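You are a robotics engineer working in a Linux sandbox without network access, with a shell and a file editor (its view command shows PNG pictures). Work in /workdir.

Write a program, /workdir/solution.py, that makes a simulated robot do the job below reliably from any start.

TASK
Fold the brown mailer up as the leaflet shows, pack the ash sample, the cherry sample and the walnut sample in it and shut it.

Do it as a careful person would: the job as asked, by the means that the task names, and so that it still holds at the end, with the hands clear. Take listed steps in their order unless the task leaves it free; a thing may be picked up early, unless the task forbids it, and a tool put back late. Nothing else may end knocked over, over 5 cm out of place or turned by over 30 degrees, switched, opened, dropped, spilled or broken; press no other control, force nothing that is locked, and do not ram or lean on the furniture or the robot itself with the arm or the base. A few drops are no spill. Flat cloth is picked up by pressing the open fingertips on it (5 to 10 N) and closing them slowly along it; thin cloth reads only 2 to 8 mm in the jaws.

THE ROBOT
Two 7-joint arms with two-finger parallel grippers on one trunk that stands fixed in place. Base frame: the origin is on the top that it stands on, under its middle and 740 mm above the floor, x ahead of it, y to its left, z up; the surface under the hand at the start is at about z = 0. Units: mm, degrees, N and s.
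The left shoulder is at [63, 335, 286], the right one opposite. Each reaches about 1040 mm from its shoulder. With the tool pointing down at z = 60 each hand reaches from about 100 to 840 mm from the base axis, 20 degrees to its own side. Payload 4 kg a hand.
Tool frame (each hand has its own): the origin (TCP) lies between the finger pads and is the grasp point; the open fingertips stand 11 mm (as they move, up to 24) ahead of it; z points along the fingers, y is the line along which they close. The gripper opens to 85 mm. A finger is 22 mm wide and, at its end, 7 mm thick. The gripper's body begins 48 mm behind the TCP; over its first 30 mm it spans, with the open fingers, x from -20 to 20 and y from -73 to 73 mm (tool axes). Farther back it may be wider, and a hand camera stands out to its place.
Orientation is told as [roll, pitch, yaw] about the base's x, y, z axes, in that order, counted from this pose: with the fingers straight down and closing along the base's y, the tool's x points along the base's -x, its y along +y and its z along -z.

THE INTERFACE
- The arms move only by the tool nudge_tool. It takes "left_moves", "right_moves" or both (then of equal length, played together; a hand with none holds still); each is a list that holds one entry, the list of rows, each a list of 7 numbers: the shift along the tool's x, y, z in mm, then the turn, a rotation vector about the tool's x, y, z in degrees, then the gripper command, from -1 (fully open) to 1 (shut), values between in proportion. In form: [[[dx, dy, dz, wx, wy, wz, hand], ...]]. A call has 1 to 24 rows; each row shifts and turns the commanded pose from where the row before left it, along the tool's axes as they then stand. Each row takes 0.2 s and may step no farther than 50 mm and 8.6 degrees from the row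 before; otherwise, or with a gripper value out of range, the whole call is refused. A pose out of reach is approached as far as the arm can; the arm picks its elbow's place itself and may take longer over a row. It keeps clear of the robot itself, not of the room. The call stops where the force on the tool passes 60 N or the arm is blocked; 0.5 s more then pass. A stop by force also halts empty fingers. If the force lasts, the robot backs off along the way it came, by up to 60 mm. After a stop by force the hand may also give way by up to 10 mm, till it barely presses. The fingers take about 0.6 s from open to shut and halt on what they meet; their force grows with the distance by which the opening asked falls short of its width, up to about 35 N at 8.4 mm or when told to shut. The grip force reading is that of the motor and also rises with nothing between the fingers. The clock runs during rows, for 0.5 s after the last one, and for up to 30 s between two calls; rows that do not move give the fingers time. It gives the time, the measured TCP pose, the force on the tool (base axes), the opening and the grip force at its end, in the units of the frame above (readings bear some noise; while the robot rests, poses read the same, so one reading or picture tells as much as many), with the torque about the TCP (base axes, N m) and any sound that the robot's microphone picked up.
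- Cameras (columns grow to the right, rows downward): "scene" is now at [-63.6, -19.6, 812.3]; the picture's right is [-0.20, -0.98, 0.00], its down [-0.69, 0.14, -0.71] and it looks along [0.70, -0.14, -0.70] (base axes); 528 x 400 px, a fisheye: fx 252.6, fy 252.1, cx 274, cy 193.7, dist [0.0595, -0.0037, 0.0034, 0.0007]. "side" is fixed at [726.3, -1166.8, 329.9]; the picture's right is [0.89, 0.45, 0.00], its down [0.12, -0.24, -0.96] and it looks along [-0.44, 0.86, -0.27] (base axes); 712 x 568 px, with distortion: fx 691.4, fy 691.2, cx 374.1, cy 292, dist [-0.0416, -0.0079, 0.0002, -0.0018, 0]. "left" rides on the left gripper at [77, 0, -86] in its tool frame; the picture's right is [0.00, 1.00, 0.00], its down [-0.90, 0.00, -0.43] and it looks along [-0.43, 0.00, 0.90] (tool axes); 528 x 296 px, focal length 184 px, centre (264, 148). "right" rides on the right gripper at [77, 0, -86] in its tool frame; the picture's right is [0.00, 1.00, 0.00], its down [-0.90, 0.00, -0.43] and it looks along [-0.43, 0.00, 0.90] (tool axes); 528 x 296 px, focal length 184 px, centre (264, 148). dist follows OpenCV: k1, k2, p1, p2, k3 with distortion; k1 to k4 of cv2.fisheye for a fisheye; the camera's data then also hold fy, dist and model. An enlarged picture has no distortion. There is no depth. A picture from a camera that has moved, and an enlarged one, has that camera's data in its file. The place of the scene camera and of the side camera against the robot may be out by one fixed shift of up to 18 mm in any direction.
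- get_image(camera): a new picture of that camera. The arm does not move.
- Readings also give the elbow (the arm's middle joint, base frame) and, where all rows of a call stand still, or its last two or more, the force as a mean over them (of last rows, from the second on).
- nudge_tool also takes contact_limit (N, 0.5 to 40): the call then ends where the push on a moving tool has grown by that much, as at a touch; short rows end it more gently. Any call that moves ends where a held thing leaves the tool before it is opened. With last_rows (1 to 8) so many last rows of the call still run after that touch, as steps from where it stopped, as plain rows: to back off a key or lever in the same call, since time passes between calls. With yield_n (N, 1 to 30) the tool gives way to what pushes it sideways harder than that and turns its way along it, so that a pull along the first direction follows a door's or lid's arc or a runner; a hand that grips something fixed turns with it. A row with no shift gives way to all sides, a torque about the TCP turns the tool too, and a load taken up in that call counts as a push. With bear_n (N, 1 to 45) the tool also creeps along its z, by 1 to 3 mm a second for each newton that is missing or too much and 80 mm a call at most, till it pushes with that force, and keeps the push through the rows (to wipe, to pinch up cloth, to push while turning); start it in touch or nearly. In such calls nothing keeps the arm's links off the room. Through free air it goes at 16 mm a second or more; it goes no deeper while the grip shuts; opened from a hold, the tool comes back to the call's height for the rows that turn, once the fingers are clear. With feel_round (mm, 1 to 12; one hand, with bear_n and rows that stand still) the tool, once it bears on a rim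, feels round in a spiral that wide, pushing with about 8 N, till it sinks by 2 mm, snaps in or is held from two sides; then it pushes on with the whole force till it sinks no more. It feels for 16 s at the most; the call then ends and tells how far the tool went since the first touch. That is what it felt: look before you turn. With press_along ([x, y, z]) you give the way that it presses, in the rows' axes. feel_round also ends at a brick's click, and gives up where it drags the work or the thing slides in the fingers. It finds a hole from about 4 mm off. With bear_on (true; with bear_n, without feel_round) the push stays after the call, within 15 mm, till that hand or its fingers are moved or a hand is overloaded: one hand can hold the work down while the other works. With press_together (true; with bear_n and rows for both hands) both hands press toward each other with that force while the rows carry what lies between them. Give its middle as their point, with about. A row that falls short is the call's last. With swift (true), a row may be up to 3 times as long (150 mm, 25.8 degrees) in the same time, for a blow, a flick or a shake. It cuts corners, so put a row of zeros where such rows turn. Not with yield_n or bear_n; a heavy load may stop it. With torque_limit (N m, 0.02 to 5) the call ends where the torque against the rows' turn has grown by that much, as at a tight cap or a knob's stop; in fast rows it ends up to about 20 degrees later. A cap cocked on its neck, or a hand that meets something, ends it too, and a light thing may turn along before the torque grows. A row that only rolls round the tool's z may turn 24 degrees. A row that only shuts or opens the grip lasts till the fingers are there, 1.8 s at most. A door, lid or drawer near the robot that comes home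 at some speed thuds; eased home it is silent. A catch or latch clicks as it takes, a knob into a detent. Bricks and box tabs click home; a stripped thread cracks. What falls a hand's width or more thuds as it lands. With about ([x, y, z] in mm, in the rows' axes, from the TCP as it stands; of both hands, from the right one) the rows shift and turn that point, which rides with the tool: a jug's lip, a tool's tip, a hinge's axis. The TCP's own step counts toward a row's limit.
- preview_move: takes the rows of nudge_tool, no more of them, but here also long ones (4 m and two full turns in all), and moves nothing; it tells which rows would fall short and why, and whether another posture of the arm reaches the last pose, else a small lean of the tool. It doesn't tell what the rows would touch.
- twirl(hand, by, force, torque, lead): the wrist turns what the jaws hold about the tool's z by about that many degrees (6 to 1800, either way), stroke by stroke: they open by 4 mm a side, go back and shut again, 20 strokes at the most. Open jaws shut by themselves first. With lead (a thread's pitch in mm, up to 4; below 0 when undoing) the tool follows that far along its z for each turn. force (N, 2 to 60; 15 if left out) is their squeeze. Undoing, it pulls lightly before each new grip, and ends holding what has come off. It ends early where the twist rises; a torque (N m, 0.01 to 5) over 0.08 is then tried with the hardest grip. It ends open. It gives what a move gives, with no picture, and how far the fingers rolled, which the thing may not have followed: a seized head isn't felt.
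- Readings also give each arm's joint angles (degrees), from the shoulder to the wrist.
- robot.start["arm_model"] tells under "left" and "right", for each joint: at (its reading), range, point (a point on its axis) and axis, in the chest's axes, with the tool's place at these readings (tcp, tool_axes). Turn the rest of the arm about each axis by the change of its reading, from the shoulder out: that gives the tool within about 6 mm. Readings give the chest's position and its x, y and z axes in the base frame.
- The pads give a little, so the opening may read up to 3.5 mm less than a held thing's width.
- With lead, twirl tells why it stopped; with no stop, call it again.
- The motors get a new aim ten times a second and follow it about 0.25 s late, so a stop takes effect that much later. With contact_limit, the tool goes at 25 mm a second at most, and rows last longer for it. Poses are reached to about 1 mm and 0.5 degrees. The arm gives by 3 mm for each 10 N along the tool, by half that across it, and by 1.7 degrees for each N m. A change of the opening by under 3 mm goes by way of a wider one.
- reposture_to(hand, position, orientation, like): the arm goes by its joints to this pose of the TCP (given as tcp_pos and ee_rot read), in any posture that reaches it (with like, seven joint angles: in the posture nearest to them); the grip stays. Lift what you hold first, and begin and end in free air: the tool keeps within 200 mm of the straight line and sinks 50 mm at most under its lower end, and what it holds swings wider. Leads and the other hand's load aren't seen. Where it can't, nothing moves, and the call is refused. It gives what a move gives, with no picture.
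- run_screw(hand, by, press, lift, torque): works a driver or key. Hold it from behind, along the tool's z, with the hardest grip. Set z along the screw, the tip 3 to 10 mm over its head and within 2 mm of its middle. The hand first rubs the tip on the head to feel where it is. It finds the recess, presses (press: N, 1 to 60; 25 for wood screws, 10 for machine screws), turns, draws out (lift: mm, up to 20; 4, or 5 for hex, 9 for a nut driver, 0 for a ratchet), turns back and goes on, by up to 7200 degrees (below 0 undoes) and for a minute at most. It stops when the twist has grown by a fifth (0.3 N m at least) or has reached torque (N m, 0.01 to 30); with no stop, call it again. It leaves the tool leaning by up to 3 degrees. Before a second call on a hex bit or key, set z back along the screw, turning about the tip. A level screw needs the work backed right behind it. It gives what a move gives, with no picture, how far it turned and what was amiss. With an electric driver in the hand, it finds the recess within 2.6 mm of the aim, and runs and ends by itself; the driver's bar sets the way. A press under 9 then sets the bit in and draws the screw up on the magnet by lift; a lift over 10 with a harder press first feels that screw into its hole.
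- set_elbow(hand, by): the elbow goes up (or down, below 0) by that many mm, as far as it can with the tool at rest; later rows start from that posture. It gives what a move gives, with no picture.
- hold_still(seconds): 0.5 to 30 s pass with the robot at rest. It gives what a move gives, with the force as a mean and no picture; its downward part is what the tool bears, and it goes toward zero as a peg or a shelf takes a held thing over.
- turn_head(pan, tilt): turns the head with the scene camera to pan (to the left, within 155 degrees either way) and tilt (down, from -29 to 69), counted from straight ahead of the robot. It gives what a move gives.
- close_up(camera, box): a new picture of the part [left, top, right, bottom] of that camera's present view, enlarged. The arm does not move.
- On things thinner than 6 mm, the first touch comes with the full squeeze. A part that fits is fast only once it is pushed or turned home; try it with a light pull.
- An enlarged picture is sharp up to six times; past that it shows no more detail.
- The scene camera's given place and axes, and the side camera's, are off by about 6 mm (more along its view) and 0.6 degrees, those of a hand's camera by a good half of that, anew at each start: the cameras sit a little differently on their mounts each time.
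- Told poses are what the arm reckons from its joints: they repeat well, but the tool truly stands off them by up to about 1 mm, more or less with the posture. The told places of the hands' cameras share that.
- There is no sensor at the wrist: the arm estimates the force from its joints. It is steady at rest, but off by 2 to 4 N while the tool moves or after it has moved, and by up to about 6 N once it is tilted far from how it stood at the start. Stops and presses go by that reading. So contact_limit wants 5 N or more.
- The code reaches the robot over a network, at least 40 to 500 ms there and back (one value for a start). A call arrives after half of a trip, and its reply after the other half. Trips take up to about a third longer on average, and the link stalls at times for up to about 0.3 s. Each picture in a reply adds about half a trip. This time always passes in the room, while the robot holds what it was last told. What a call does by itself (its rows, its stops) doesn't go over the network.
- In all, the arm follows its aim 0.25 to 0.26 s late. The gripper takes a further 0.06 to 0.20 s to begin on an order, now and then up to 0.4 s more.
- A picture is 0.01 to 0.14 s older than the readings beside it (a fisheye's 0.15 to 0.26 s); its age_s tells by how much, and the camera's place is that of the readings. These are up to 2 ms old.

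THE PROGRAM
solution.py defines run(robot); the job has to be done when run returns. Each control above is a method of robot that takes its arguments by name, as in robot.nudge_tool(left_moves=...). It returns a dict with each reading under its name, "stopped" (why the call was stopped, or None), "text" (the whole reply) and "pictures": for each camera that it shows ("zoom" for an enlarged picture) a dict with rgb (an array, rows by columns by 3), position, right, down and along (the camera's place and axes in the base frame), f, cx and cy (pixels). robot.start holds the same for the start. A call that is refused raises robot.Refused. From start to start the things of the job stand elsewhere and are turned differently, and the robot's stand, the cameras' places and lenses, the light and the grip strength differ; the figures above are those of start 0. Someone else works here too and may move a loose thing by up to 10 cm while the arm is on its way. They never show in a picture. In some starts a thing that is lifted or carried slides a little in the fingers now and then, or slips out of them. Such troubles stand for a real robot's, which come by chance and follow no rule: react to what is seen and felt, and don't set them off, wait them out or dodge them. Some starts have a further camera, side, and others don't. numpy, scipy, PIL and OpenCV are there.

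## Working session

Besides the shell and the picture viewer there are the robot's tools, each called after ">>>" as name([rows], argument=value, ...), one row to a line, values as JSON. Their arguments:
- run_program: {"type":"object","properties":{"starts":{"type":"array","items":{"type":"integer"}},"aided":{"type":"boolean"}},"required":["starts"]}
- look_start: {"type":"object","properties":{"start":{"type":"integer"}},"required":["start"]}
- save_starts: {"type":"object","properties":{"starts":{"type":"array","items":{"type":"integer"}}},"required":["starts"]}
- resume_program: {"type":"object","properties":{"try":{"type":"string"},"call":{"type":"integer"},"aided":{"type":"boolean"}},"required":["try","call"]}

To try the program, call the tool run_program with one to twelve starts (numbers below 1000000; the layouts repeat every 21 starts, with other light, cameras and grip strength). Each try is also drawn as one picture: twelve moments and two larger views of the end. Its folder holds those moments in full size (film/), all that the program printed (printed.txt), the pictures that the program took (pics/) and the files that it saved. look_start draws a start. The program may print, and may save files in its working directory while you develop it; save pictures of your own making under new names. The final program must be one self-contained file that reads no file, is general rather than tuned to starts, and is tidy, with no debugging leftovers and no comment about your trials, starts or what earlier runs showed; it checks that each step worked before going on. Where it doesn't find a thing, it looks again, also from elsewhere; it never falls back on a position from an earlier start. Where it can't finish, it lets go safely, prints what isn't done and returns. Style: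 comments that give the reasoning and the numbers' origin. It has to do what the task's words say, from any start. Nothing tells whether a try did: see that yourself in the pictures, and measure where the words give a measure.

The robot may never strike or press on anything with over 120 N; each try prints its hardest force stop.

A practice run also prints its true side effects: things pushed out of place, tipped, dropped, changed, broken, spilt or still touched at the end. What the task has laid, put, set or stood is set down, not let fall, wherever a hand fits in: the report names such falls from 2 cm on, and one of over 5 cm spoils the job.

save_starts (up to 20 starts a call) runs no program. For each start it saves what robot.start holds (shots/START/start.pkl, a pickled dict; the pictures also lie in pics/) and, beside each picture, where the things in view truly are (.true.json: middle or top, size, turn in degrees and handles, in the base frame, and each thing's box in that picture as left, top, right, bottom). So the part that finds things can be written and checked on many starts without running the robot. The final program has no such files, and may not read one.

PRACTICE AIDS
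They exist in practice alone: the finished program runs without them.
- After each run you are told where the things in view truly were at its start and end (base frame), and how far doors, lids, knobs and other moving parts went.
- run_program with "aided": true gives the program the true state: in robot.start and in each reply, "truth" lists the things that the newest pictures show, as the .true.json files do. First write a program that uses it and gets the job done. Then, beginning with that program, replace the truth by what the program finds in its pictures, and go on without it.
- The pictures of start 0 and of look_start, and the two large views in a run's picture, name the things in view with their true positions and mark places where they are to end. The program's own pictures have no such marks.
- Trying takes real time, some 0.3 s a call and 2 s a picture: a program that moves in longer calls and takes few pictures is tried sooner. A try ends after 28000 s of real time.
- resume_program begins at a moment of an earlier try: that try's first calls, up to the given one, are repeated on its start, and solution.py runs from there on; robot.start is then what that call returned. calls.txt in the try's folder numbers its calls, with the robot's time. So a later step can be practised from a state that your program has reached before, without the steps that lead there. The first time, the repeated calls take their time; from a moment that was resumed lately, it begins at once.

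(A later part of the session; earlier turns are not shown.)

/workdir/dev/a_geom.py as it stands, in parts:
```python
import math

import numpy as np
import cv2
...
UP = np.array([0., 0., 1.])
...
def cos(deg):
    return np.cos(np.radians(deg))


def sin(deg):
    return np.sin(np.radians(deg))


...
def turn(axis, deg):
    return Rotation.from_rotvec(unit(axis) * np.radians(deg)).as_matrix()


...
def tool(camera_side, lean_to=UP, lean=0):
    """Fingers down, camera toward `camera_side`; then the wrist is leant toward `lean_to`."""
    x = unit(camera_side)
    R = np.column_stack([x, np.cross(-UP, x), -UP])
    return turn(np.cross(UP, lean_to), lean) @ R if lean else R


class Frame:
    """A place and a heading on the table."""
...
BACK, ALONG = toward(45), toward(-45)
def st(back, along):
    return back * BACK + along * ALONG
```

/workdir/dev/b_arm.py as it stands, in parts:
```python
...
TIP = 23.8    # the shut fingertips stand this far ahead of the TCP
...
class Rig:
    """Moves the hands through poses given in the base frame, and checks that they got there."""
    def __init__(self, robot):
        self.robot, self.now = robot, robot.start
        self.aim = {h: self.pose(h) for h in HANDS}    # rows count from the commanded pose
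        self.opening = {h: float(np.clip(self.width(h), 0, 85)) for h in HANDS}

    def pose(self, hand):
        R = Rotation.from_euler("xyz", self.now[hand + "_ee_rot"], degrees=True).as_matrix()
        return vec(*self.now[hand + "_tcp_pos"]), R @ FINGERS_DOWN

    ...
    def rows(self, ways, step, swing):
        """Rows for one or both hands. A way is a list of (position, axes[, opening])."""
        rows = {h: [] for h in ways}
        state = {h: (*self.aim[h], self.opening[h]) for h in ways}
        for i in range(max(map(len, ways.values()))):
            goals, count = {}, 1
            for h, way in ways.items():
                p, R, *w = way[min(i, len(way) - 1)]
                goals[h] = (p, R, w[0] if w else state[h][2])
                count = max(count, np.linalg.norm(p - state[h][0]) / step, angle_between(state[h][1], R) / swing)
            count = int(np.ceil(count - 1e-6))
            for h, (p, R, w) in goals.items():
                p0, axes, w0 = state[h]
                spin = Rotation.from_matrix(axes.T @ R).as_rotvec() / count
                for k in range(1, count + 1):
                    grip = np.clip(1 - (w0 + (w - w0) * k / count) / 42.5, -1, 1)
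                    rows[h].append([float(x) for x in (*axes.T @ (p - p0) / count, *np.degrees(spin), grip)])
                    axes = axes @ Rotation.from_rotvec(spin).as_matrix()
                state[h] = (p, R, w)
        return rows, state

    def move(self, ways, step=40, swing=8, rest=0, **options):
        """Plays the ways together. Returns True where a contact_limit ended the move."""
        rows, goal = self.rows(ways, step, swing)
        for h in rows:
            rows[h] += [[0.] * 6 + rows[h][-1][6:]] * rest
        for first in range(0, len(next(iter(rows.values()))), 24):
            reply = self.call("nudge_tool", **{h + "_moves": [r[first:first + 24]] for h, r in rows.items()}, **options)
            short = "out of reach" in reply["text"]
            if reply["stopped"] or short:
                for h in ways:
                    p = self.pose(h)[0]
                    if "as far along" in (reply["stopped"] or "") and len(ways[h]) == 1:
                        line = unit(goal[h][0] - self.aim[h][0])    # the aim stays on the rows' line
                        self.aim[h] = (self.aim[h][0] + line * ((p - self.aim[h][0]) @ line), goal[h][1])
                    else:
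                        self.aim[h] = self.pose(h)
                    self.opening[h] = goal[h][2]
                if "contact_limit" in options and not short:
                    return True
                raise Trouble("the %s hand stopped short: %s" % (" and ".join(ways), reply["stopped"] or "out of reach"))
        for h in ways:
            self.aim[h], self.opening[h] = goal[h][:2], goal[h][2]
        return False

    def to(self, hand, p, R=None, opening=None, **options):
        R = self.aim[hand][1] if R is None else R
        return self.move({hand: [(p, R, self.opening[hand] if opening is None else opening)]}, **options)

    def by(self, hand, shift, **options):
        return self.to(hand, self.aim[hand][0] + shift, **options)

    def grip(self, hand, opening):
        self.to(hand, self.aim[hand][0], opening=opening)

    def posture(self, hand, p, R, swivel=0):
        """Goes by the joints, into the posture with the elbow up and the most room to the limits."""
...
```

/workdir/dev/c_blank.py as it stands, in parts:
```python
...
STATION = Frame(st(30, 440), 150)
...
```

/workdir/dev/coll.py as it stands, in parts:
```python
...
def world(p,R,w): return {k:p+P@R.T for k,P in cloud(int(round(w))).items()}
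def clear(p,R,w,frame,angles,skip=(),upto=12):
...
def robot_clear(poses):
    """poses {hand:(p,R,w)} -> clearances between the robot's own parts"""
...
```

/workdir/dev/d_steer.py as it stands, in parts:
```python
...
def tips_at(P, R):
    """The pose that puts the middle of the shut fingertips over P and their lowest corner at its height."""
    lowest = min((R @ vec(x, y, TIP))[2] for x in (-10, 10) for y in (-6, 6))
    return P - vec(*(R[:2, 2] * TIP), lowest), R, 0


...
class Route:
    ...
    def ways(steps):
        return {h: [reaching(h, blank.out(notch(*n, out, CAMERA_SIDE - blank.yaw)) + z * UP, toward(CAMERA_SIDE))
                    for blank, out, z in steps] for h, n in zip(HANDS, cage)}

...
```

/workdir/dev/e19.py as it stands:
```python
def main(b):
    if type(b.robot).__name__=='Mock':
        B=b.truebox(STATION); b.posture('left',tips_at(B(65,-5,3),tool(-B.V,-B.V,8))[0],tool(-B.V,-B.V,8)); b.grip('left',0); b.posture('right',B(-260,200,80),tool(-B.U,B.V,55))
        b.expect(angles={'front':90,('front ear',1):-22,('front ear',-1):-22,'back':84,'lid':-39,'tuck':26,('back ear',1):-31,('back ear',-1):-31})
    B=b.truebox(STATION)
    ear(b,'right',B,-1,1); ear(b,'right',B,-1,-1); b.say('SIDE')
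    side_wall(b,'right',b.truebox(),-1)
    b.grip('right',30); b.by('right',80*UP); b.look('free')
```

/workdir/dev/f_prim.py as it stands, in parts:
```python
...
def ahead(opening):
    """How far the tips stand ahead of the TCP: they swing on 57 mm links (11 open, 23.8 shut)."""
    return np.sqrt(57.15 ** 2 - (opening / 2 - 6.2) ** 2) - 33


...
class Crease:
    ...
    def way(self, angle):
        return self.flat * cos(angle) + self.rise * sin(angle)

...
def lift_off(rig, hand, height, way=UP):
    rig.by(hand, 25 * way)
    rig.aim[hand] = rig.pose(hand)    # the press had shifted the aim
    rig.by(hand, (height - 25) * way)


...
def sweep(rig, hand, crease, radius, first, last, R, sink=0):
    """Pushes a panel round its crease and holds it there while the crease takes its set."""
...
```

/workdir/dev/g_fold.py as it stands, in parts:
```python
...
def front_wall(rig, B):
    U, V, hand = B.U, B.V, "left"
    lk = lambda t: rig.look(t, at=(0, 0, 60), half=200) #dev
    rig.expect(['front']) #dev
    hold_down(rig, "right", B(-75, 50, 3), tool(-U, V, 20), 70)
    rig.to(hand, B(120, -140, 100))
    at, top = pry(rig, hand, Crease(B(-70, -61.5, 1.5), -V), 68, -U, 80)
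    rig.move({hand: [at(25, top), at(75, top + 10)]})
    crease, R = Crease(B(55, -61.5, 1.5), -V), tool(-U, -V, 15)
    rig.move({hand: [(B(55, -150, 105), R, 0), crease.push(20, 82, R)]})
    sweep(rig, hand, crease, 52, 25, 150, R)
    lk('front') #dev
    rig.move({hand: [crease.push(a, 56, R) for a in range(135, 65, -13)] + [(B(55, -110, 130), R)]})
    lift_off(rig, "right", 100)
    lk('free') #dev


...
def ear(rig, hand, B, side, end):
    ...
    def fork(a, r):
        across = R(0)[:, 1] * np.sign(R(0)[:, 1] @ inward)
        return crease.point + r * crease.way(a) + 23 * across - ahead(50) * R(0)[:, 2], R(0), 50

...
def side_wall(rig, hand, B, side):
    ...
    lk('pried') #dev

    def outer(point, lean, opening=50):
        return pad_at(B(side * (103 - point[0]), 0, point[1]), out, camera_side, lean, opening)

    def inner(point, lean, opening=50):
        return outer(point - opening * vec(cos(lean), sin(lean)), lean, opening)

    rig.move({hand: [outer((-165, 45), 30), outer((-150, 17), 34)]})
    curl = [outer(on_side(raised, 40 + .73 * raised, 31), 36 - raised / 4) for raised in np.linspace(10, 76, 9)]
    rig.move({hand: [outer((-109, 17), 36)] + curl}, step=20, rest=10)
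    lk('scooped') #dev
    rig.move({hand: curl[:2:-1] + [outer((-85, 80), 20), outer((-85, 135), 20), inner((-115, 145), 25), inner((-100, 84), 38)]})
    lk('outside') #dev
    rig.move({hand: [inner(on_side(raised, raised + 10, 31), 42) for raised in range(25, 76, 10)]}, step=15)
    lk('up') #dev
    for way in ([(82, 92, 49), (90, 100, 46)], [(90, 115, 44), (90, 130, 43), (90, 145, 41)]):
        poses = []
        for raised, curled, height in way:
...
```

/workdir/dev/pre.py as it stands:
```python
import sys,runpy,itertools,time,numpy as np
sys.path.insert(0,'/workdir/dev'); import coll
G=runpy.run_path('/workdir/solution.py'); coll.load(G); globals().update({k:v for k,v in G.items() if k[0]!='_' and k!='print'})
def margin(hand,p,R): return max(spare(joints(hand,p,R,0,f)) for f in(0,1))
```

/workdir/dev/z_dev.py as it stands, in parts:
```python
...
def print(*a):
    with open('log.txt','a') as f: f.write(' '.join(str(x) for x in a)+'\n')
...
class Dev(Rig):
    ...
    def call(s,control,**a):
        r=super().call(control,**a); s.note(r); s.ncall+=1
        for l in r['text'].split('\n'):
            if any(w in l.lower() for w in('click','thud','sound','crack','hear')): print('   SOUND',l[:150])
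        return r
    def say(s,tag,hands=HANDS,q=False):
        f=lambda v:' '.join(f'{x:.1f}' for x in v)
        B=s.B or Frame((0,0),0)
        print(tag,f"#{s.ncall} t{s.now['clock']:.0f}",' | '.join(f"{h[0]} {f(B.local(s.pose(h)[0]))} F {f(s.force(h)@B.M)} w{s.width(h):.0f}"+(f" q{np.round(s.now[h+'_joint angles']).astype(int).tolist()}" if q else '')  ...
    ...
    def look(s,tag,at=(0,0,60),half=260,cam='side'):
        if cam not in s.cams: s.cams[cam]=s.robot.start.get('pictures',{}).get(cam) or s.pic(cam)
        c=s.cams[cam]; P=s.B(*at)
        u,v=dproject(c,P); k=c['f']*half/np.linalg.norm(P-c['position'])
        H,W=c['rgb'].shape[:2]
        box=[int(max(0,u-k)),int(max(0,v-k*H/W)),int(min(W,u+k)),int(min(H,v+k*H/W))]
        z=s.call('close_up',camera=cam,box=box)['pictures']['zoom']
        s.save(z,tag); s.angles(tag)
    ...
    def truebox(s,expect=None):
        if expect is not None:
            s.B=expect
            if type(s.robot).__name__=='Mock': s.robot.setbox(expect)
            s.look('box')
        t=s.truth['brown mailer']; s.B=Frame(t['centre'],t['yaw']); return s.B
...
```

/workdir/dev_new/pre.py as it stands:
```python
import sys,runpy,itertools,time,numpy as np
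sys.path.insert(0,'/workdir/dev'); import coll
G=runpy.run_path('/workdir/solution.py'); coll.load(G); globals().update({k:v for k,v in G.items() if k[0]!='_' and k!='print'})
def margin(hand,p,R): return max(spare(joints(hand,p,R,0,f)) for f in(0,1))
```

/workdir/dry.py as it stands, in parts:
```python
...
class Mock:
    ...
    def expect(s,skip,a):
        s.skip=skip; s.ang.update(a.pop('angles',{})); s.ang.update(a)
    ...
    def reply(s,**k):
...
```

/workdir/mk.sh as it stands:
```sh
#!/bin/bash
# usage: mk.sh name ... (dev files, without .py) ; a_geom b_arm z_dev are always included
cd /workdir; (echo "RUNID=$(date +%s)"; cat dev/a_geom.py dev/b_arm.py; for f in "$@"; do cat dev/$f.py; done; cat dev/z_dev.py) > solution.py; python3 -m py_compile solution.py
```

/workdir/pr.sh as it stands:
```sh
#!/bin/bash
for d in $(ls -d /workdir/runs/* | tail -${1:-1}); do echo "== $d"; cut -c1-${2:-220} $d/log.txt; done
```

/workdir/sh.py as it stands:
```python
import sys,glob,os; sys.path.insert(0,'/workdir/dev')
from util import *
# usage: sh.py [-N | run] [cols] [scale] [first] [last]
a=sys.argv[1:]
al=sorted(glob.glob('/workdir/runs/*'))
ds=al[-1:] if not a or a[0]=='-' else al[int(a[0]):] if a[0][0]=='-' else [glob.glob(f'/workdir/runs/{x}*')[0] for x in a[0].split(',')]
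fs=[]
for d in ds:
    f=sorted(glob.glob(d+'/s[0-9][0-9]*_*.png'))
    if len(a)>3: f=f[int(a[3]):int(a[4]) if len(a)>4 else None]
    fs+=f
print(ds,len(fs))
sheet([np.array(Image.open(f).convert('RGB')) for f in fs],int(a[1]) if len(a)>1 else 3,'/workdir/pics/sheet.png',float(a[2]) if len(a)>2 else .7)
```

>>> resume_program(try="034_start17", call=66, aided=true)

```text
start 17: the program ran to its end; ended at 230 s after 38 calls; force stops 0; side effects: sample box is still touched; sample box left side is still touched; sample box left inner is still touched; picture: runs/036_start17/film.png
truly, at the start (base frame, mm): brown mailer middle [282.0, -366.0, 2.0], turned -170.0 degrees; ash sample middle [453.0, -730.0, 8.0], turned 83.0 degrees; brown mailer inside top [282.0, -370.0, 3.0], turned -170.0 degrees; cherry sample middle [518.0, -658.0, 8.0], turned 145.0 degrees; walnut sample middle [663.0, -526.0, 8.0], turned -173.0 degrees; leaflet middle [531.0, -78.0, 133.0], turned -41.0 degrees; brown mailer left lid wing middle [432.0, -532.0, 2.0], turned to 0.0 degrees (shut 90.0, open 0.0); brown mailer left front ear middle [390.0, -249.0, 2.0], turned to -0.0 degrees (shut 90.0, open 0.0); brown mailer lid middle [316.0, -553.0, 2.0], turned to 0.0 degrees (shut 90.0, open 0.0); brown mailer left back ear middle [424.0, -436.0, 2.0], turned to 0.0 degrees (shut 90.0, open 0.0); brown mailer tuck flap middle [333.0, -642.0, 2.0], turned to -0.0 degrees (shut 90.0, open 0.0); brown mailer back wall middle [299.0, -460.0, 2.0], turned to -0.0 degrees (shut 90.0, open 0.0); brown mailer front wall middle [264.0, -272.0, 2.0], turned to 0.0 degrees (shut 90.0, open 0.0); brown mailer left outer wall middle [417.0, -341.0, 2.0], turned to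 0.0 degrees (shut 90.0, open 0.0); brown mailer right lid wing middle [200.0, -575.0, 2.0], turned to 0.0 degrees (shut 90.0, open 0.0); brown mailer left wall top middle [455.0, -334.0, 2.0], turned to 0.0 degrees (shut 90.0, open 0.0)
truly, at the end (base frame, mm): brown mailer middle [328.0, -303.0, 2.0], turned 147.0 degrees; ash sample middle [453.0, -730.0, 8.0], turned 83.0 degrees; brown mailer inside top [326.0, -306.0, 3.0], turned 147.0 degrees; cherry sample middle [518.0, -658.0, 8.0], turned 145.0 degrees; walnut sample middle [663.0, -526.0, 8.0], turned -173.0 degrees; brown mailer left wall top middle [413.0, -359.0, 74.0], turned to 5.7 degrees (shut 90.0, open 0.0); brown mailer left inner wall middle [388.0, -342.0, 61.0], turned to 111.7 degrees (shut 90.0, open 0.0); brown mailer left outer wall middle [414.0, -360.0, 36.0], turned to 91.5 degrees (shut 90.0, open 0.0); brown mailer left front ear middle [432.0, -321.0, 40.0], turned to 98.4 degrees (shut 90.0, open 0.0); brown mailer left back ear middle [387.0, -390.0, 39.0], turned to 97.1 degrees (shut 90.0, open 0.0); brown mailer right outer wall middle [213.0, -227.0, 2.0], turned to 0.0 degrees (shut 90.0, open 0.0); brown mailer front wall middle [367.0, -245.0, 35.0], turned to 76.9 degrees (shut 90.0, open 0.0); brown mailer right front ear middle [267.0, -168.0, 31.0], turned to -22.3 degrees (shut 90.0, open 0.0); brown mailer back wall middle [291.0, -360.0, 36.0], turned to 79.8 degrees (shut 90.0, open 0.0); brown mailer right back ear middle [181.0, -302.0, 32.0], turned to -30.0 degrees (shut 90.0, open 0.0); brown mailer right wall top middle [182.0, -206.0, 2.0], turned to -0.0 degrees (shut 90.0, open 0.0)
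truly, parts that move: brown mailer left lid wing turns from 90 (shut) to 0 (open) degrees: 0 at the start, 0 to 0.1 on the way, 0 at the end; brown mailer left front ear turns from 90 (shut) to 0 (open) degrees: -0 at the start, -22.1 to 172 on the way, 98.4 at the end; brown mailer lid turns from 90 (shut) to 0 (open) degrees: 0 at the start, -39.4 to 0 on the way, -39.4 at the end; brown mailer left back ear turns from 90 (shut) to 0 (open) degrees: 0 at the start, -30.6 to 150.1 on the way, 97.1 at the end; brown mailer tuck flap turns from 90 (shut) to 0 (open) degrees: -0 at the start, -0 to -0 on the way, -0 at the end; brown mailer back wall turns from 90 (shut) to 0 (open) degrees: -0 at the start, -0 to 91.1 on the way, 79.8 at the end; brown mailer front wall turns from 90 (shut) to 0 (open) degrees: 0 at the start, 0 to 93.4 on the way, 76.9 at the end; brown mailer left outer wall turns from 90 (shut) to 0 (open) degrees: 0 at the start, 0 to 92.7 on the way, 91.5 at the end
```

```bash
cd /workdir && ./pr.sh 1 | sed 's/tuc=26?* //; s/Rfroear=-2.?* //; s/Rbacear=-3.?* //; s/lid=-39?* //' | cut -c1-160; python3 sh.py - 5 .4 1
```

```text
== /workdir/runs/036_start17
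  > box fro=90 bac=84 Lbacear=-31 Lfroear=-22 | box -3 3 2 yaw 1 tilt 0
  > behind fro=90 bac=85 Lbacear=34 Lfroear=-22 | box -0 1 2 yaw 0 tilt 0
short 3.2 #7 t157 r -77.3 22.5 37.9 F -0.8 -2.0 1.0 w0
short 0.0 #8 t158 r -76.0 24.4 37.1 F 0.3 -2.9 0.8 w0
  > ear fro=90 bac=80 Lbacear=150 Lfroear=-22 | box -2 1 2 yaw 0 tilt 0
  > free fro=90 bac=80 Lbacear=89 Lfroear=-22 | box -2 1 2 yaw 0 tilt 0
  > behind fro=90 bac=80 Lbacear=89 Lfroear=14 | box -0 9 2 yaw -4 tilt 0
short 4.2 #18 t185 r -82.8 -27.0 38.4 F -4.3 5.7 1.7 w0
short -0.8 #19 t186 r -80.5 -29.5 39.0 F -4.4 6.1 4.1 w0
  > ear fro=76 bac=80 Lbacear=89 Lfroear=172 | box 0 10 2 yaw -4 tilt 0
  > free fro=77 bac=80 Lbacear=89 Lfroear=103 | box 0 10 2 yaw -4 tilt 0
SIDE #23 t199 l 61.9 -4.1 27.6 F 5.2 -2.5 30.5 w0 | r -222.7 -22.7 63.0 F 0.1 -1.2 -0.5 w0
edge give 7.0 shift 0.0 #25 t203 r -221.1 -2.1 23.6 F -11.5 -0.1 0.3 w53
lifted give 4.3 #26 t208 r -178.8 -2.3 86.9 F -4.9 -0.2 4.5 w51
  > pried fro=77 bac=80 Lbacear=89 Lfroear=103 Linn=26 | box 0 0 2 yaw 0 tilt 0
  > scooped fro=77 bac=80 Lbacear=89 Lfroear=103 Lout=78 Ltop=14 Linn=79 | box 0 0 2 yaw 0 tilt 0
  > outside fro=77 bac=80 Lbacear=89 Lfroear=103 Lout=39 Ltop=3 Linn=42 | box 0 0 2 yaw 0 tilt 0
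  > up fro=77 bac=80 Lbacear=89 Lfroear=103 Lout=82 Ltop=8 Linn=64 | box 0 0 2 yaw 0 tilt 0
  > roll100 fro=77 bac=80 Lbacear=105 Lfroear=103 Lout=93 Ltop=13 Linn=81 | box 0 0 2 yaw 0 tilt 0
roll #37 t227 r -98.2 -1.9 77.8 F -0.8 -1.3 1.7 w46
Traceback (most recent call last):
  File "solution.py", line 720, in run
    try: main(Dev(robot))
         ~~~~^^^^^^^^^^^^
  File "solution.py", line 654, in main
    side_wall(b,'right',b.truebox(),-1)
    ~~~~~~~~~^^^^^^^^^^^^^^^^^^^^^^^^^^
  File "solution.py", line 640, in side_wall
    rig.move({hand: poses}, step=10, swing=5)
    ~~~~~~~~^^^^^^^^^^^^^^^^^^^^^^^^^^^^^^^^^
  File "solution.py", line 192, in move
    raise Trouble("the %s hand stopped short: %s" % (" and ".join(ways), reply["stopped"] or "out of reach"))
<run_path>.Trouble: the right hand stopped short: stopped in row 6 (right hand): the held thing left the tool; the commanded pose is now the measured one

['/workdir/runs/036_start17'] 11
```

View /workdir/pics/sheet.png

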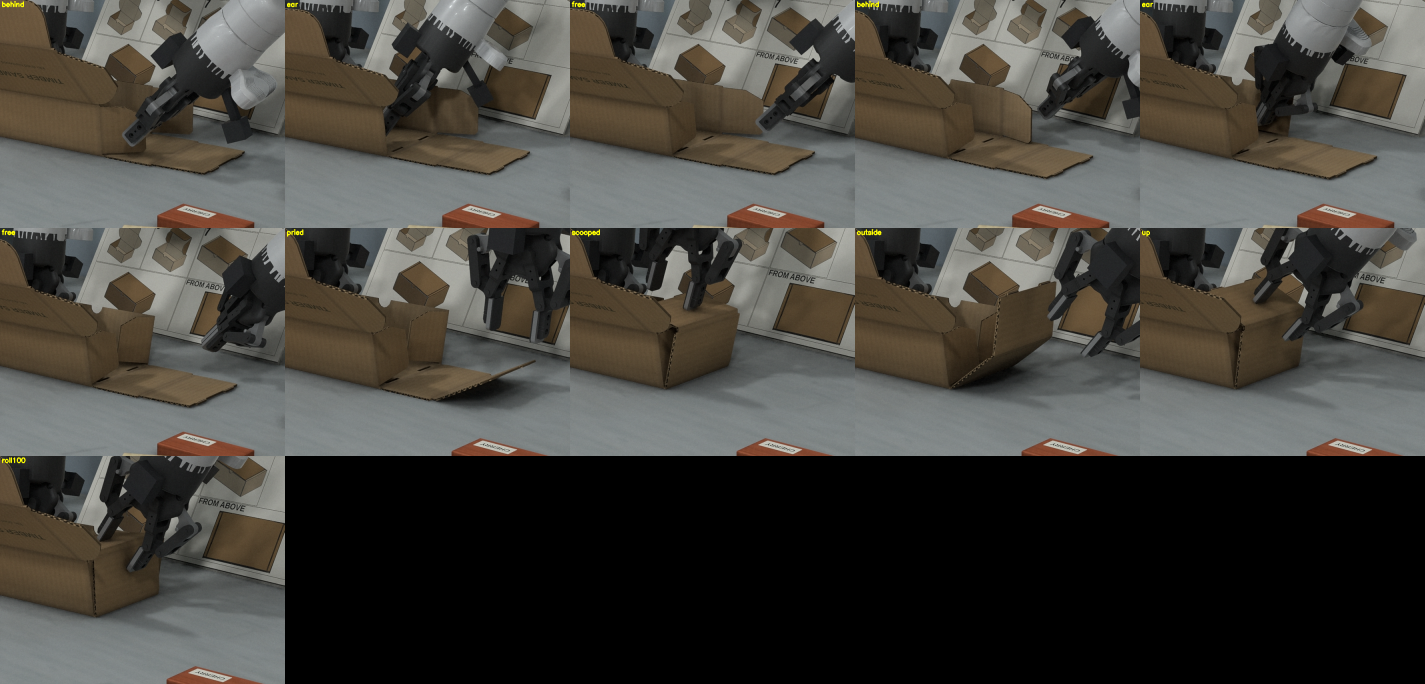

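```bash
cd /workdir
python3 - <<'E'
s=open('/workdir/dev/b_arm.py').read()
s=s.replace('''        """Rows for one or both hands. A way is a list of (position, axes[, opening])."""
        rows = {h: [] for h in ways}
''','''        """Rows for one or both hands. A way is a list of (position, axes[, opening])."""
        rows, stage = {h: [] for h in ways}, []
''')
s=s.replace('''            for h, (p, R, w) in goals.items():
                p0, axes''','''            stage += [i] * count
            for h, (p, R, w) in goals.items():
                p0, axes''')
s=s.replace("        return rows, state\n","        return rows, stage, state\n").replace("rows, goal = self.rows(","rows, stage, goal = self.rows(")
s=s.replace('''            short = "out of reach" in reply["text"]
''','''            self.heard += reply["text"].count("click")
            short = "out of reach" in reply["text"]
            if "left the tool" in (reply["stopped"] or "") and not self.carrying:
                # Card that gives way between the fingers is taken for a slip: go on from there.
                row = first + int(re.search(r"row (\\d+)", reply["stopped"])[1])
                for h in ways:
                    self.aim[h], self.opening[h] = self.pose(h), 42.5 * (1 - rows[h][row - 1][6])
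                done = stage[min(row, len(stage)) - 1]
                return self.move({h: way[min(done, len(way) - 1):] for h, way in ways.items()}, step, swing, rest, **options)
''')
s=s.replace("        self.robot, self.now = robot, robot.start\n","        self.robot, self.now, self.heard, self.carrying = robot, robot.start, 0, False\n")
open('/workdir/dev/b_arm.py','w').write(s)
s=open('/workdir/dev/a_geom.py').read()
s=s.replace("import math\n","import math\nimport re\n")
open('/workdir/dev/a_geom.py','w').write(s)
s=open('/workdir/dev/g_fold.py').read()
s=s.replace("crease.point + r * crease.way(a) + 23 * across","crease.point + r * crease.way(a) + (max(a, 0) / 7 - 15) * UP + 23 * across")
s=s.replace("sweep(rig, hand, crease, 52, 25, 150, R)","sweep(rig, hand, crease, 52, 25, 146, R)")
s=s.replace("outer((-165, 45), 30), outer((-150, 17), 34)","outer((-165, 45), 30), outer((-150, 14), 34)").replace("outer((-109, 17), 36)","outer((-112, 14), 36)")
open('/workdir/dev/g_fold.py','w').write(s)
s=open('/workdir/dev/e19.py').read()
s=s.replace("    b.grip('right',30); b.by('right',80*UP); b.look('free')\n","""    B=b.B; lk=lambda t:b.look(t,at=(-100,0,50),half=110)
    b.by('right',-8*UP,step=2); lk('down'); b.say('down')
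    b.grip('right',30); b.by('right',80*UP); lk('free')
""")
open('/workdir/dev/e19.py','w').write(s)
E
./mk.sh c_blank h_model d_steer f_prim g_fold e19 && C=5-24 timeout 500 python3 dry.py 17 1
```

```text
#10 ear/sweep r link front 6
#13 ear r link front 6; r link (front ear, -1) 7
#19 ear/sweep r link (back ear, -1) 5
#23 ear r link (back ear, -1) 5
ok
calls 51 clock 79
```

>>> resume_program(try="034_start17", call=66, aided=true)

```text
start 17: the program ran to its end; ended at 238 s after 46 calls; force stops 0; side effects: sample box is still touched; picture: runs/037_start17/film.png
truly, at the start (base frame, mm): brown mailer middle [282.0, -366.0, 2.0], turned -170.0 degrees; ash sample middle [453.0, -730.0, 8.0], turned 83.0 degrees; brown mailer inside top [282.0, -370.0, 3.0], turned -170.0 degrees; cherry sample middle [518.0, -658.0, 8.0], turned 145.0 degrees; walnut sample middle [663.0, -526.0, 8.0], turned -173.0 degrees; leaflet middle [531.0, -78.0, 133.0], turned -41.0 degrees; brown mailer left lid wing middle [432.0, -532.0, 2.0], turned to 0.0 degrees (shut 90.0, open 0.0); brown mailer left front ear middle [390.0, -249.0, 2.0], turned to -0.0 degrees (shut 90.0, open 0.0); brown mailer lid middle [316.0, -553.0, 2.0], turned to 0.0 degrees (shut 90.0, open 0.0); brown mailer left back ear middle [424.0, -436.0, 2.0], turned to 0.0 degrees (shut 90.0, open 0.0); brown mailer tuck flap middle [333.0, -642.0, 2.0], turned to -0.0 degrees (shut 90.0, open 0.0); brown mailer back wall middle [299.0, -460.0, 2.0], turned to -0.0 degrees (shut 90.0, open 0.0); brown mailer front wall middle [264.0, -272.0, 2.0], turned to 0.0 degrees (shut 90.0, open 0.0); brown mailer left outer wall middle [417.0, -341.0, 2.0], turned to 0.0 degrees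 (shut 90.0, open 0.0); brown mailer right lid wing middle [200.0, -575.0, 2.0], turned to 0.0 degrees (shut 90.0, open 0.0); brown mailer left wall top middle [455.0, -334.0, 2.0], turned to 0.0 degrees (shut 90.0, open 0.0)
truly, at the end (base frame, mm): brown mailer middle [334.0, -298.0, 2.0], turned 151.0 degrees; ash sample middle [453.0, -730.0, 8.0], turned 83.0 degrees; brown mailer inside top [333.0, -301.0, 3.0], turned 151.0 degrees; cherry sample middle [518.0, -658.0, 8.0], turned 145.0 degrees; walnut sample middle [663.0, -526.0, 8.0], turned -173.0 degrees; brown mailer left inner wall middle [437.0, -355.0, 78.0], turned to 70.9 degrees (shut 90.0, open 0.0); brown mailer right outer wall middle [214.0, -231.0, 2.0], turned to 0.4 degrees (shut 90.0, open 0.0); brown mailer left wall top middle [463.0, -370.0, 59.0], turned to 29.4 degrees (shut 90.0, open 0.0); brown mailer front wall middle [367.0, -240.0, 35.0], turned to 81.9 degrees (shut 90.0, open 0.0); brown mailer right front ear middle [262.0, -170.0, 33.0], turned to -22.0 degrees (shut 90.0, open 0.0); brown mailer left front ear middle [441.0, -313.0, 38.0], turned to 87.9 degrees (shut 90.0, open 0.0); brown mailer left back ear middle [404.0, -381.0, 38.0], turned to 87.9 degrees (shut 90.0, open 0.0); brown mailer back wall middle [302.0, -356.0, 36.0], turned to 81.7 degrees (shut 90.0, open 0.0); brown mailer left outer wall middle [444.0, -359.0, 29.0], turned to 51.1 degrees (shut 90.0, open 0.0); brown mailer right back ear middle [187.0, -307.0, 32.0], turned to -30.0 degrees (shut 90.0, open 0.0); brown mailer right wall top middle [181.0, -212.0, 2.0], turned to -0.0 degrees (shut 90.0, open 0.0)
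truly, parts that move: brown mailer left lid wing turns from 90 (shut) to 0 (open) degrees: 0 at the start, 0 to 0.1 on the way, 0 at the end; brown mailer left front ear turns from 90 (shut) to 0 (open) degrees: -0 at the start, -22.1 to 158.4 on the way, 87.9 at the end; brown mailer lid turns from 90 (shut) to 0 (open) degrees: 0 at the start, -39.4 to 0 on the way, -39.4 at the end; brown mailer left back ear turns from 90 (shut) to 0 (open) degrees: 0 at the start, -30.6 to 150.2 on the way, 87.9 at the end; brown mailer tuck flap turns from 90 (shut) to 0 (open) degrees: -0 at the start, -0 to -0 on the way, -0 at the end; brown mailer back wall turns from 90 (shut) to 0 (open) degrees: -0 at the start, -0 to 85.5 on the way, 81.7 at the end; brown mailer front wall turns from 90 (shut) to 0 (open) degrees: 0 at the start, 0 to 89.6 on the way, 81.9 at the end; brown mailer left outer wall turns from 90 (shut) to 0 (open) degrees: 0 at the start, 0 to 90.4 on the way, 51.1 at the end
```

```bash
cd /workdir && ./pr.sh 1 | sed 's/tuc=26?* //; s/Rfroear=-2.?* //; s/Rbacear=-3.?* //; s/lid=-39?* //' | cut -c1-200; python3 sh.py - 4 .45 -4
```

```text
== /workdir/runs/037_start17
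  > box fro=90 bac=84 Lbacear=-31 Lfroear=-22 | box -3 3 2 yaw 1 tilt 0
  > behind fro=90 bac=85 Lbacear=36 Lfroear=-22 | box -0 1 2 yaw 0 tilt 0
short 3.0 #7 t158 r -76.5 22.3 37.6 F -0.1 -2.2 -0.6 w0
short 0.0 #8 t159 r -75.1 24.1 37.6 F -0.4 -2.2 -0.3 w0
  > ear fro=90 bac=80 Lbacear=150 Lfroear=-22 | box -2 1 2 yaw 0 tilt 0
  > free fro=90 bac=80 Lbacear=89 Lfroear=-22 | box -2 1 2 yaw 0 tilt 0
  > behind fro=89 bac=80 Lbacear=89 Lfroear=34 | box -2 1 2 yaw 0 tilt 0
short -2.5 #18 t186 r -79.4 -30.2 37.7 F -1.8 -1.3 -0.3 w0
  > ear fro=82 bac=80 Lbacear=89 Lfroear=158 | box -2 2 2 yaw 0 tilt 0
  > free fro=81 bac=80 Lbacear=89 Lfroear=94 | box -2 2 2 yaw 0 tilt 0
SIDE #22 t199 l 61.8 -6.8 27.8 F 5.6 -5.5 28.3 w0 | r -222.4 -23.1 63.0 F 0.1 -1.0 -0.4 w0
edge give 7.0 shift 0.0 #24 t204 r -221.1 -2.3 24.2 F -12.2 -0.3 0.1 w53
lifted give 4.4 #25 t208 r -178.4 -2.7 87.2 F -4.2 -1.1 3.7 w51
  > pried fro=81 bac=80 Lbacear=89 Lfroear=94 Linn=26 | box 0 0 2 yaw 0 tilt 0
  > scooped fro=81 bac=80 Lbacear=89 Lfroear=94 Lout=77 Ltop=14 Linn=80 | box 0 0 2 yaw 0 tilt 0
  > outside fro=81 bac=80 Lbacear=89 Lfroear=94 Lout=39 Ltop=3 Linn=43 | box 0 0 2 yaw 0 tilt 0
  > up fro=81 bac=80 Lbacear=89 Lfroear=94 Lout=83 Ltop=8 Linn=63 | box -0 1 2 yaw 0 tilt 0
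  > roll100 fro=81 bac=80 Lbacear=90 Lfroear=94 Lout=90 Ltop=12 Linn=84 | box -0 1 2 yaw 0 tilt 0
roll #36 t226 r -98.1 -2.1 78.3 F -0.5 -0.6 1.2 w46
  > roll145 fro=81 bac=80 Lbacear=90 Lfroear=92 Lout=90 Ltop=11 Linn=127 | box -0 1 2 yaw 0 tilt 0
roll #38 t229 r -97.4 -2.3 68.8 F -0.4 -0.3 1.7 w28
  > pinch fro=82 bac=81 Lbacear=90 Lfroear=90 Lout=90 Ltop=52 Linn=123 | box -0 1 2 yaw 0 tilt 0
pinch #41 t233 r -99.5 -1.5 58.2 F 3.6 2.3 8.6 w12
  > down fro=82 bac=82 Lbacear=90 Lfroear=90 Lout=90 Ltop=58 Linn=121 | box -0 1 2 yaw 0 tilt 0
down #43 t235 l 63.3 -8.4 27.6 F 5.3 -4.7 29.1 w0 | r -100.8 -1.8 57.4 F 3.5 2.4 23.0 w9
  > free fro=82 bac=82 Lbacear=88 Lfroear=88 Lout=51 Ltop=29 Linn=71 | box -0 1 2 yaw 0 tilt 0
['/workdir/runs/037_start17'] 4
```

View /workdir/pics/sheet.png

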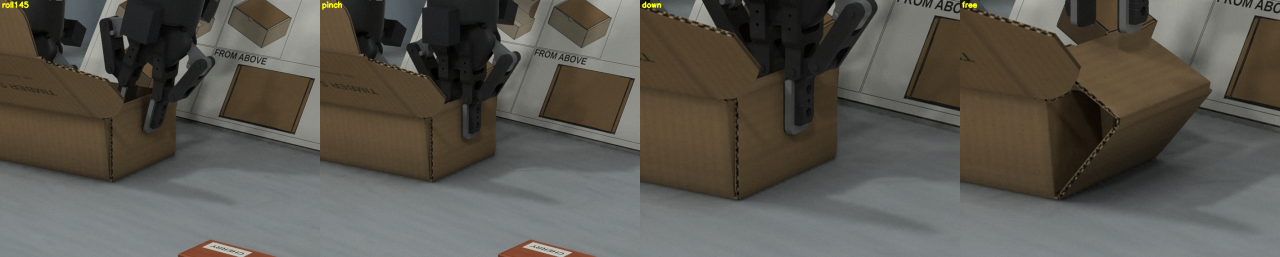

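```bash
cd /workdir
cat > /tmp/s2.py <<'E'
exec(open('/workdir/dev/pre.py').read())
class Rec:
    def __init__(s): s.P=[]; s.aim={}
    def move(s,ways,**k):
        for h,w in ways.items(): s.P+=[(h,p[0],p[1],p[2] if len(p)>2 else 0) for p in w]; s.aim[h]=w[-1][:2]
    def pose(s,h): return s.aim[h]
    def __getattr__(s,n): return lambda *a,**k:None
res=[]
for S,T,yaw in itertools.product((-30,0,30),(500,540,580),(105,120,135)):
    B=Frame(st(S,T),yaw); r=Rec(); ear(r,'left',B,1,1); ear(r,'left',B,1,-1); side_wall(r,'left',B,1)
    m=min(margin(h,p,R) for h,p,R,w in r.P); mast=leaf=other=999
    hold=(tips_at(B(-65,-5,3),tool(-B.V))[0],tool(-B.V),0)
    for h,p,R,w in r.P[::4]:
        o=coll.robot_clear({'left':(p,R,w),'right':hold}); mast=min(mast,o.get(('left','mast'),-1)); other=min(other,o.get(('left','arm right'),-1),o['hand','hand'])
        P=np.vstack(list(coll.world(p,R,w).values())); k=(P[:,2]<270)&(P@ALONG>140)
        if k.any(): leaf=min(leaf,((222+.58*P[k,2]-P[k]@BACK)*.87).min())
    print(S,T,yaw,'margin %.0f mast %.0f leaf %.0f other %.0f'%(m,mast,leaf,other),flush=True)
E
timeout 550 python3 /tmp/s2.py
```

```text
-30 500 105 margin 0 mast 85 leaf 59 other 46
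-30 500 120 margin -3 mast -16 leaf 103 other 46
-30 500 135 margin 1 mast -74 leaf 141 other -19
-30 540 105 margin 5 mast 104 leaf 59 other 46
-30 540 120 margin -4 mast 11 leaf 103 other 43
-30 540 135 margin -4 mast -50 leaf 141 other -30
-30 580 105 margin -99 mast -1 leaf 59 other 46
-30 580 120 margin -99 mast -1 leaf 103 other 44
-30 580 135 margin -99 mast -28 leaf 141 other -28
0 500 105 margin 6 mast 111 leaf 33 other 46
0 500 120 margin -4 mast 3 leaf 76 other 46
0 500 135 margin -5 mast -61 leaf 115 other 9
0 540 105 margin 11 mast 118 leaf 33 other 46
0 540 120 margin -1 mast 31 leaf 76 other 46
0 540 135 margin -0 mast -36 leaf 115 other -1
0 580 105 margin 9 mast 122 leaf 33 other 46
0 580 120 margin -3 mast 51 leaf 76 other 44
0 580 135 margin -99 mast -14 leaf 115 other 1
30 500 105 margin 9 mast 125 leaf 6 other 46
30 500 120 margin -4 mast 26 leaf 50 other 46
30 500 135 margin -4 mast -47 leaf 89 other 38
30 540 105 margin 16 mast 129 leaf 6 other 46
30 540 120 margin -5 mast 52 leaf 50 other 46
30 540 135 margin -2 mast -21 leaf 89 other 29
30 580 105 margin 19 mast 132 leaf 6 other 46
30 580 120 margin -4 mast 71 leaf 50 other 44
30 580 135 margin -3 mast 1 leaf 89 other 31
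```

```bash
cd /workdir && cat > /tmp/s3.py <<'E'
exec(open('/workdir/dev/pre.py').read())
from scipy.spatial import cKDTree
for side,B,pin,prs in((-1,STATION,'right','left'),(1,Frame(st(10,550),107),'left','right')):
    ang={'front':82,'back':82,'lid':-33,'tuck':28}
    for sd in(1,-1):
        if sd==side or side==1: ang.update({(n,sd):90 for n in('outer','top','inner','front ear','back ear')})
        else: ang.update({('front ear',sd):-22,('back ear',sd):-30})
    skip=[(n,side) for n in('outer','top','inner','front ear','back ear')]
    def solo(h,pose):
        if margin(h,*pose[:2])<6: return -1
        o=coll.clear(*pose,B,ang,skip,25); return min([25]+list(o.values()))
    pins=[]
    for v,l in itertools.product((-25,0,25),(-30,0,15)):
        R=tool(-B.V,B.V,l); pose=(B(side*99.4,v,30)-ahead(11)*R[:,2],R,11); c=solo(pin,pose)
        if c>8: pins.append(((v,l),pose,c))
    ps=[]
    for v,l,az,cam in itertools.product((-40,40),(0,20,40,55),(-90,-60,-30,0,30),(0,90,180,270)):
        if l==0 and az: continue
        way=-side*B.U*cos(az)+B.V*sin(az); pose=tips_at(B(side*98,v,73),tool(turn(UP,cam)@way,way,l)); c=solo(prs,pose)
        if c>8: ps.append(((v,l,az,cam),pose,c))
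    res=[]
    for a,pa,ca in pins:
        for b,pb,cb in ps:
            if abs(a[0]-b[0])<38: continue
            o=coll.robot_clear({pin:pa,prs:pb}); k=min(o,key=o.get); res.append((round(o[k]),round(min(ca,cb)),a,b,k))
    res.sort(key=lambda r:-r[0]); print(side,[p[0] for p in pins])
    for r in res[:14]: print(r)
    print([r[:4] for r in res if r[2][1]==0][:8],flush=True)
E
timeout 550 python3 /tmp/s3.py
```

```text
-1 [(-25, 0), (-25, 15), (0, -30), (0, 0), (0, 15), (25, -30), (25, 0), (25, 15)]
(34, 12, (25, 15), (-40, 55, -60, 0), ('hand', 'hand'))
(34, 12, (25, 15), (-40, 55, -60, 180), ('hand', 'hand'))
(28, 12, (25, 15), (-40, 55, -30, 180), ('hand', 'hand'))
(27, 12, (25, 15), (-40, 40, -90, 0), ('hand', 'hand'))
(27, 12, (25, 15), (-40, 40, -90, 180), ('hand', 'hand'))
(24, 11, (25, 15), (-40, 55, -60, 270), ('hand', 'hand'))
(23, 17, (0, -30), (40, 55, 0, 270), ('hand', 'hand'))
(22, 11, (0, -30), (40, 20, 0, 90), ('hand', 'hand'))
(22, 12, (25, 15), (-40, 40, -60, 0), ('hand', 'hand'))
(21, 12, (25, 15), (-40, 40, -60, 180), ('hand', 'hand'))
(20, 8, (0, -30), (40, 55, 0, 0), ('hand', 'hand'))
(20, 8, (0, -30), (40, 55, 0, 180), ('hand', 'hand'))
(20, 15, (0, 15), (-40, 55, -60, 0), ('hand', 'hand'))
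(20, 15, (0, 15), (-40, 55, -60, 180), ('hand', 'hand'))
[(11, 17, (-25, 0), (40, 55, 0, 270)), (5, 18, (25, 0), (-40, 55, 0, 90)), (5, 18, (25, 0), (-40, 55, 0, 270)), (4, 15, (25, 0), (-40, 55, -60, 180)), (3, 15, (25, 0), (-40, 55, -60, 0)), (2, 19, (-25, 0), (40, 40, 0, 180)), (2, 17, (0, 0), (-40, 40, -60, 180)), (2, 15, (0, 0), (-40, 55, -60, 0))]
1 [(-25, 0), (-25, 15), (0, 0), (0, 15), (25, -30), (25, 0), (25, 15)]
(19, 10, (25, 15), (-40, 55, 0, 0), ('hand', 'hand'))
(19, 12, (25, 15), (-40, 55, 0, 180), ('hand', 'hand'))
(17, 12, (25, 15), (-40, 40, -30, 0), ('hand', 'hand'))
(15, 12, (25, 15), (-40, 40, -30, 180), ('hand', 'hand'))
(13, 14, (0, 15), (-40, 55, -30, 0), ('left', 'arm right'))
(13, 16, (0, 15), (-40, 55, -30, 180), ('left', 'arm right'))
(10, 17, (-25, 0), (40, 55, 0, 90), ('hand', 'hand'))
(10, 12, (25, 15), (-40, 40, 0, 0), ('hand', 'hand'))
(10, 12, (25, 15), (-40, 55, 0, 90), ('hand', 'hand'))
(9, 12, (25, 15), (-40, 40, 0, 180), ('hand', 'hand'))
(8, 18, (0, 15), (-40, 40, -90, 0), ('hand', 'hand'))
(8, 12, (25, 15), (-40, 20, -90, 0), ('hand', 'hand'))
(8, 12, (25, 15), (-40, 55, 0, 270), ('hand', 'hand'))
(7, 17, (0, 15), (-40, 40, -30, 0), ('hand', 'hand'))
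[(10, 17, (-25, 0), (40, 55, 0, 90)), (6, 14, (25, 0), (-40, 55, -30, 0)), (5, 18, (25, 0), (-40, 55, 0, 90)), (5, 18, (25, 0), (-40, 55, 0, 270)), (4, 16, (25, 0), (-40, 55, -30, 180)), (2, 19, (-25, 0), (40, 20, 0, 90)), (2, 22, (-25, 0), (40, 40, -30, 270)), (2, 19, (-25, 0), (40, 40, 0, 180))]
```

```bash
cd /workdir && sed -n 104,109p runs/037_start17/calls.txt; cat > dev/e20.py <<'E'
def main(b):
    mock=type(b.robot).__name__=='Mock'
    if mock:
        B=b.truebox(STATION); b.posture('left',tips_at(B(65,-5,3),tool(-B.V,-B.V,8))[0],tool(-B.V,-B.V,8)); b.grip('left',0); b.posture('right',B(-99.4,0,54),tool(-B.V)); b.grip('right',10)
        b.expect(angles={'front':82,('front ear',1):-22,'back':82,'lid':-39,'tuck':26,('back ear',1):-31,**{(n,-1):90 for n in('outer','top','inner','front ear','back ear')}},skip=[(n,-1) for n in('outer','top','inner','front ear','back ear')])
    B=b.truebox(STATION); side=-1; lk=lambda t:b.look(t,at=(-90,0,80),half=170)
    R=tool(-B.V,-B.V,25)
    b.grip('right',16); b.to('right',B(side*99.4,-14,30)-TIP*R[:,2],R,step=8,swing=4); b.grip('right',7.5); lk('pinch'); b.say('pinch')
    lift_off(b,'left',90)
    R=tool(-B.V,-side*B.U,42); p=tips_at(B(side*97,42,76),R)[0]
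    b.move({'left':[(p+90*B.U+30*UP,R),(p+14*UP,R)]}); b.say('over'); lk('over')
    b.to('left',p-UP,step=4)
    for f in (15,28):
        b.call("nudge_tool",left_moves=[[[0,0,0,0,0,0,1]]*6],bear_n=f,bear_on=True,press_along=(R.T@-UP).tolist()); b.say('press'); lk('press')
    b.grip('right',0); b.say('shut'); lk('shut')
    b.grip('right',30); b.say('open'); lk('open')
    lift_off(b,'left',30); b.by('left',90*B.U); b.by('right',60*UP); lk('free')
E
./mk.sh c_blank h_model d_steer f_prim g_fold e20 && C=6-40 timeout 500 python3 dry.py 17 1
```

```text
104 229.0 s close_up
105 231.2 s nudge_tool
106 232.7 s nudge_tool
107 232.9 s close_up
108 234.7 s nudge_tool
109 234.9 s close_up
#12 lift_off left arm right 22
DRY call 13 left margin -1 [ 300. -310.  126.] [  81.   47.   -0.   82.   47.   36. -176.] wrist dist 560
DRY call 13 left jump [  81.   47.   -0.   82.   47.   36. -176.] [ 83.  49.  -0.  83.  61.  38. 170.]
DRY call 13 left jump [ 79.  54.  -0.  73.  57.  37. 179.] [  77.   56.   -0.   68.   54.   37. -176.]
#13  left arm right -19; hand hand 24
DRY call 15 left margin -1 [ 382. -367.  108.] [  77.   57.   -0.   68.   54.   37. -176.] wrist dist 612
#15  hand hand 19; left arm right 5
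DRY call 16 left margin -3 [ 382. -367.   97.] [  77.   58.   -0.   68.   56.   36. -178.] wrist dist 611
#16  hand hand 19; left arm right 13
DRY call 18 left margin -3 [ 382. -367.   97.] [  77.   58.   -0.   68.   56.   36. -178.] wrist dist 611
#18  hand hand 19; left arm right 13
#20  hand hand 19; left arm right 13
#22  hand hand 19; left arm right 13
DRY call 24 left margin 1 [ 382. -367.  122.] [  77.   56.   -0.   68.   53.   38. -174.] wrist dist 614
#24 lift_off hand hand 23; left arm right -4
DRY call 25 left margin 1 [ 382. -367.  127.] [  77.   55.   -0.   67.   52.   38. -174.] wrist dist 614
#25 lift_off left arm right -7
DRY call 26 left margin -4 [ 356. -352.  127.] [  79.   53.   -0.   73.   56.   37. -179.] wrist dist 594
DRY call 26 left jump [  79.   53.   -0.   73.   56.   37. -179.] [ 81.  51.  -0.  78.  59.  37. 175.]
#26  left arm right -23
#27  left arm right -6
ok
calls 28 clock 31
```

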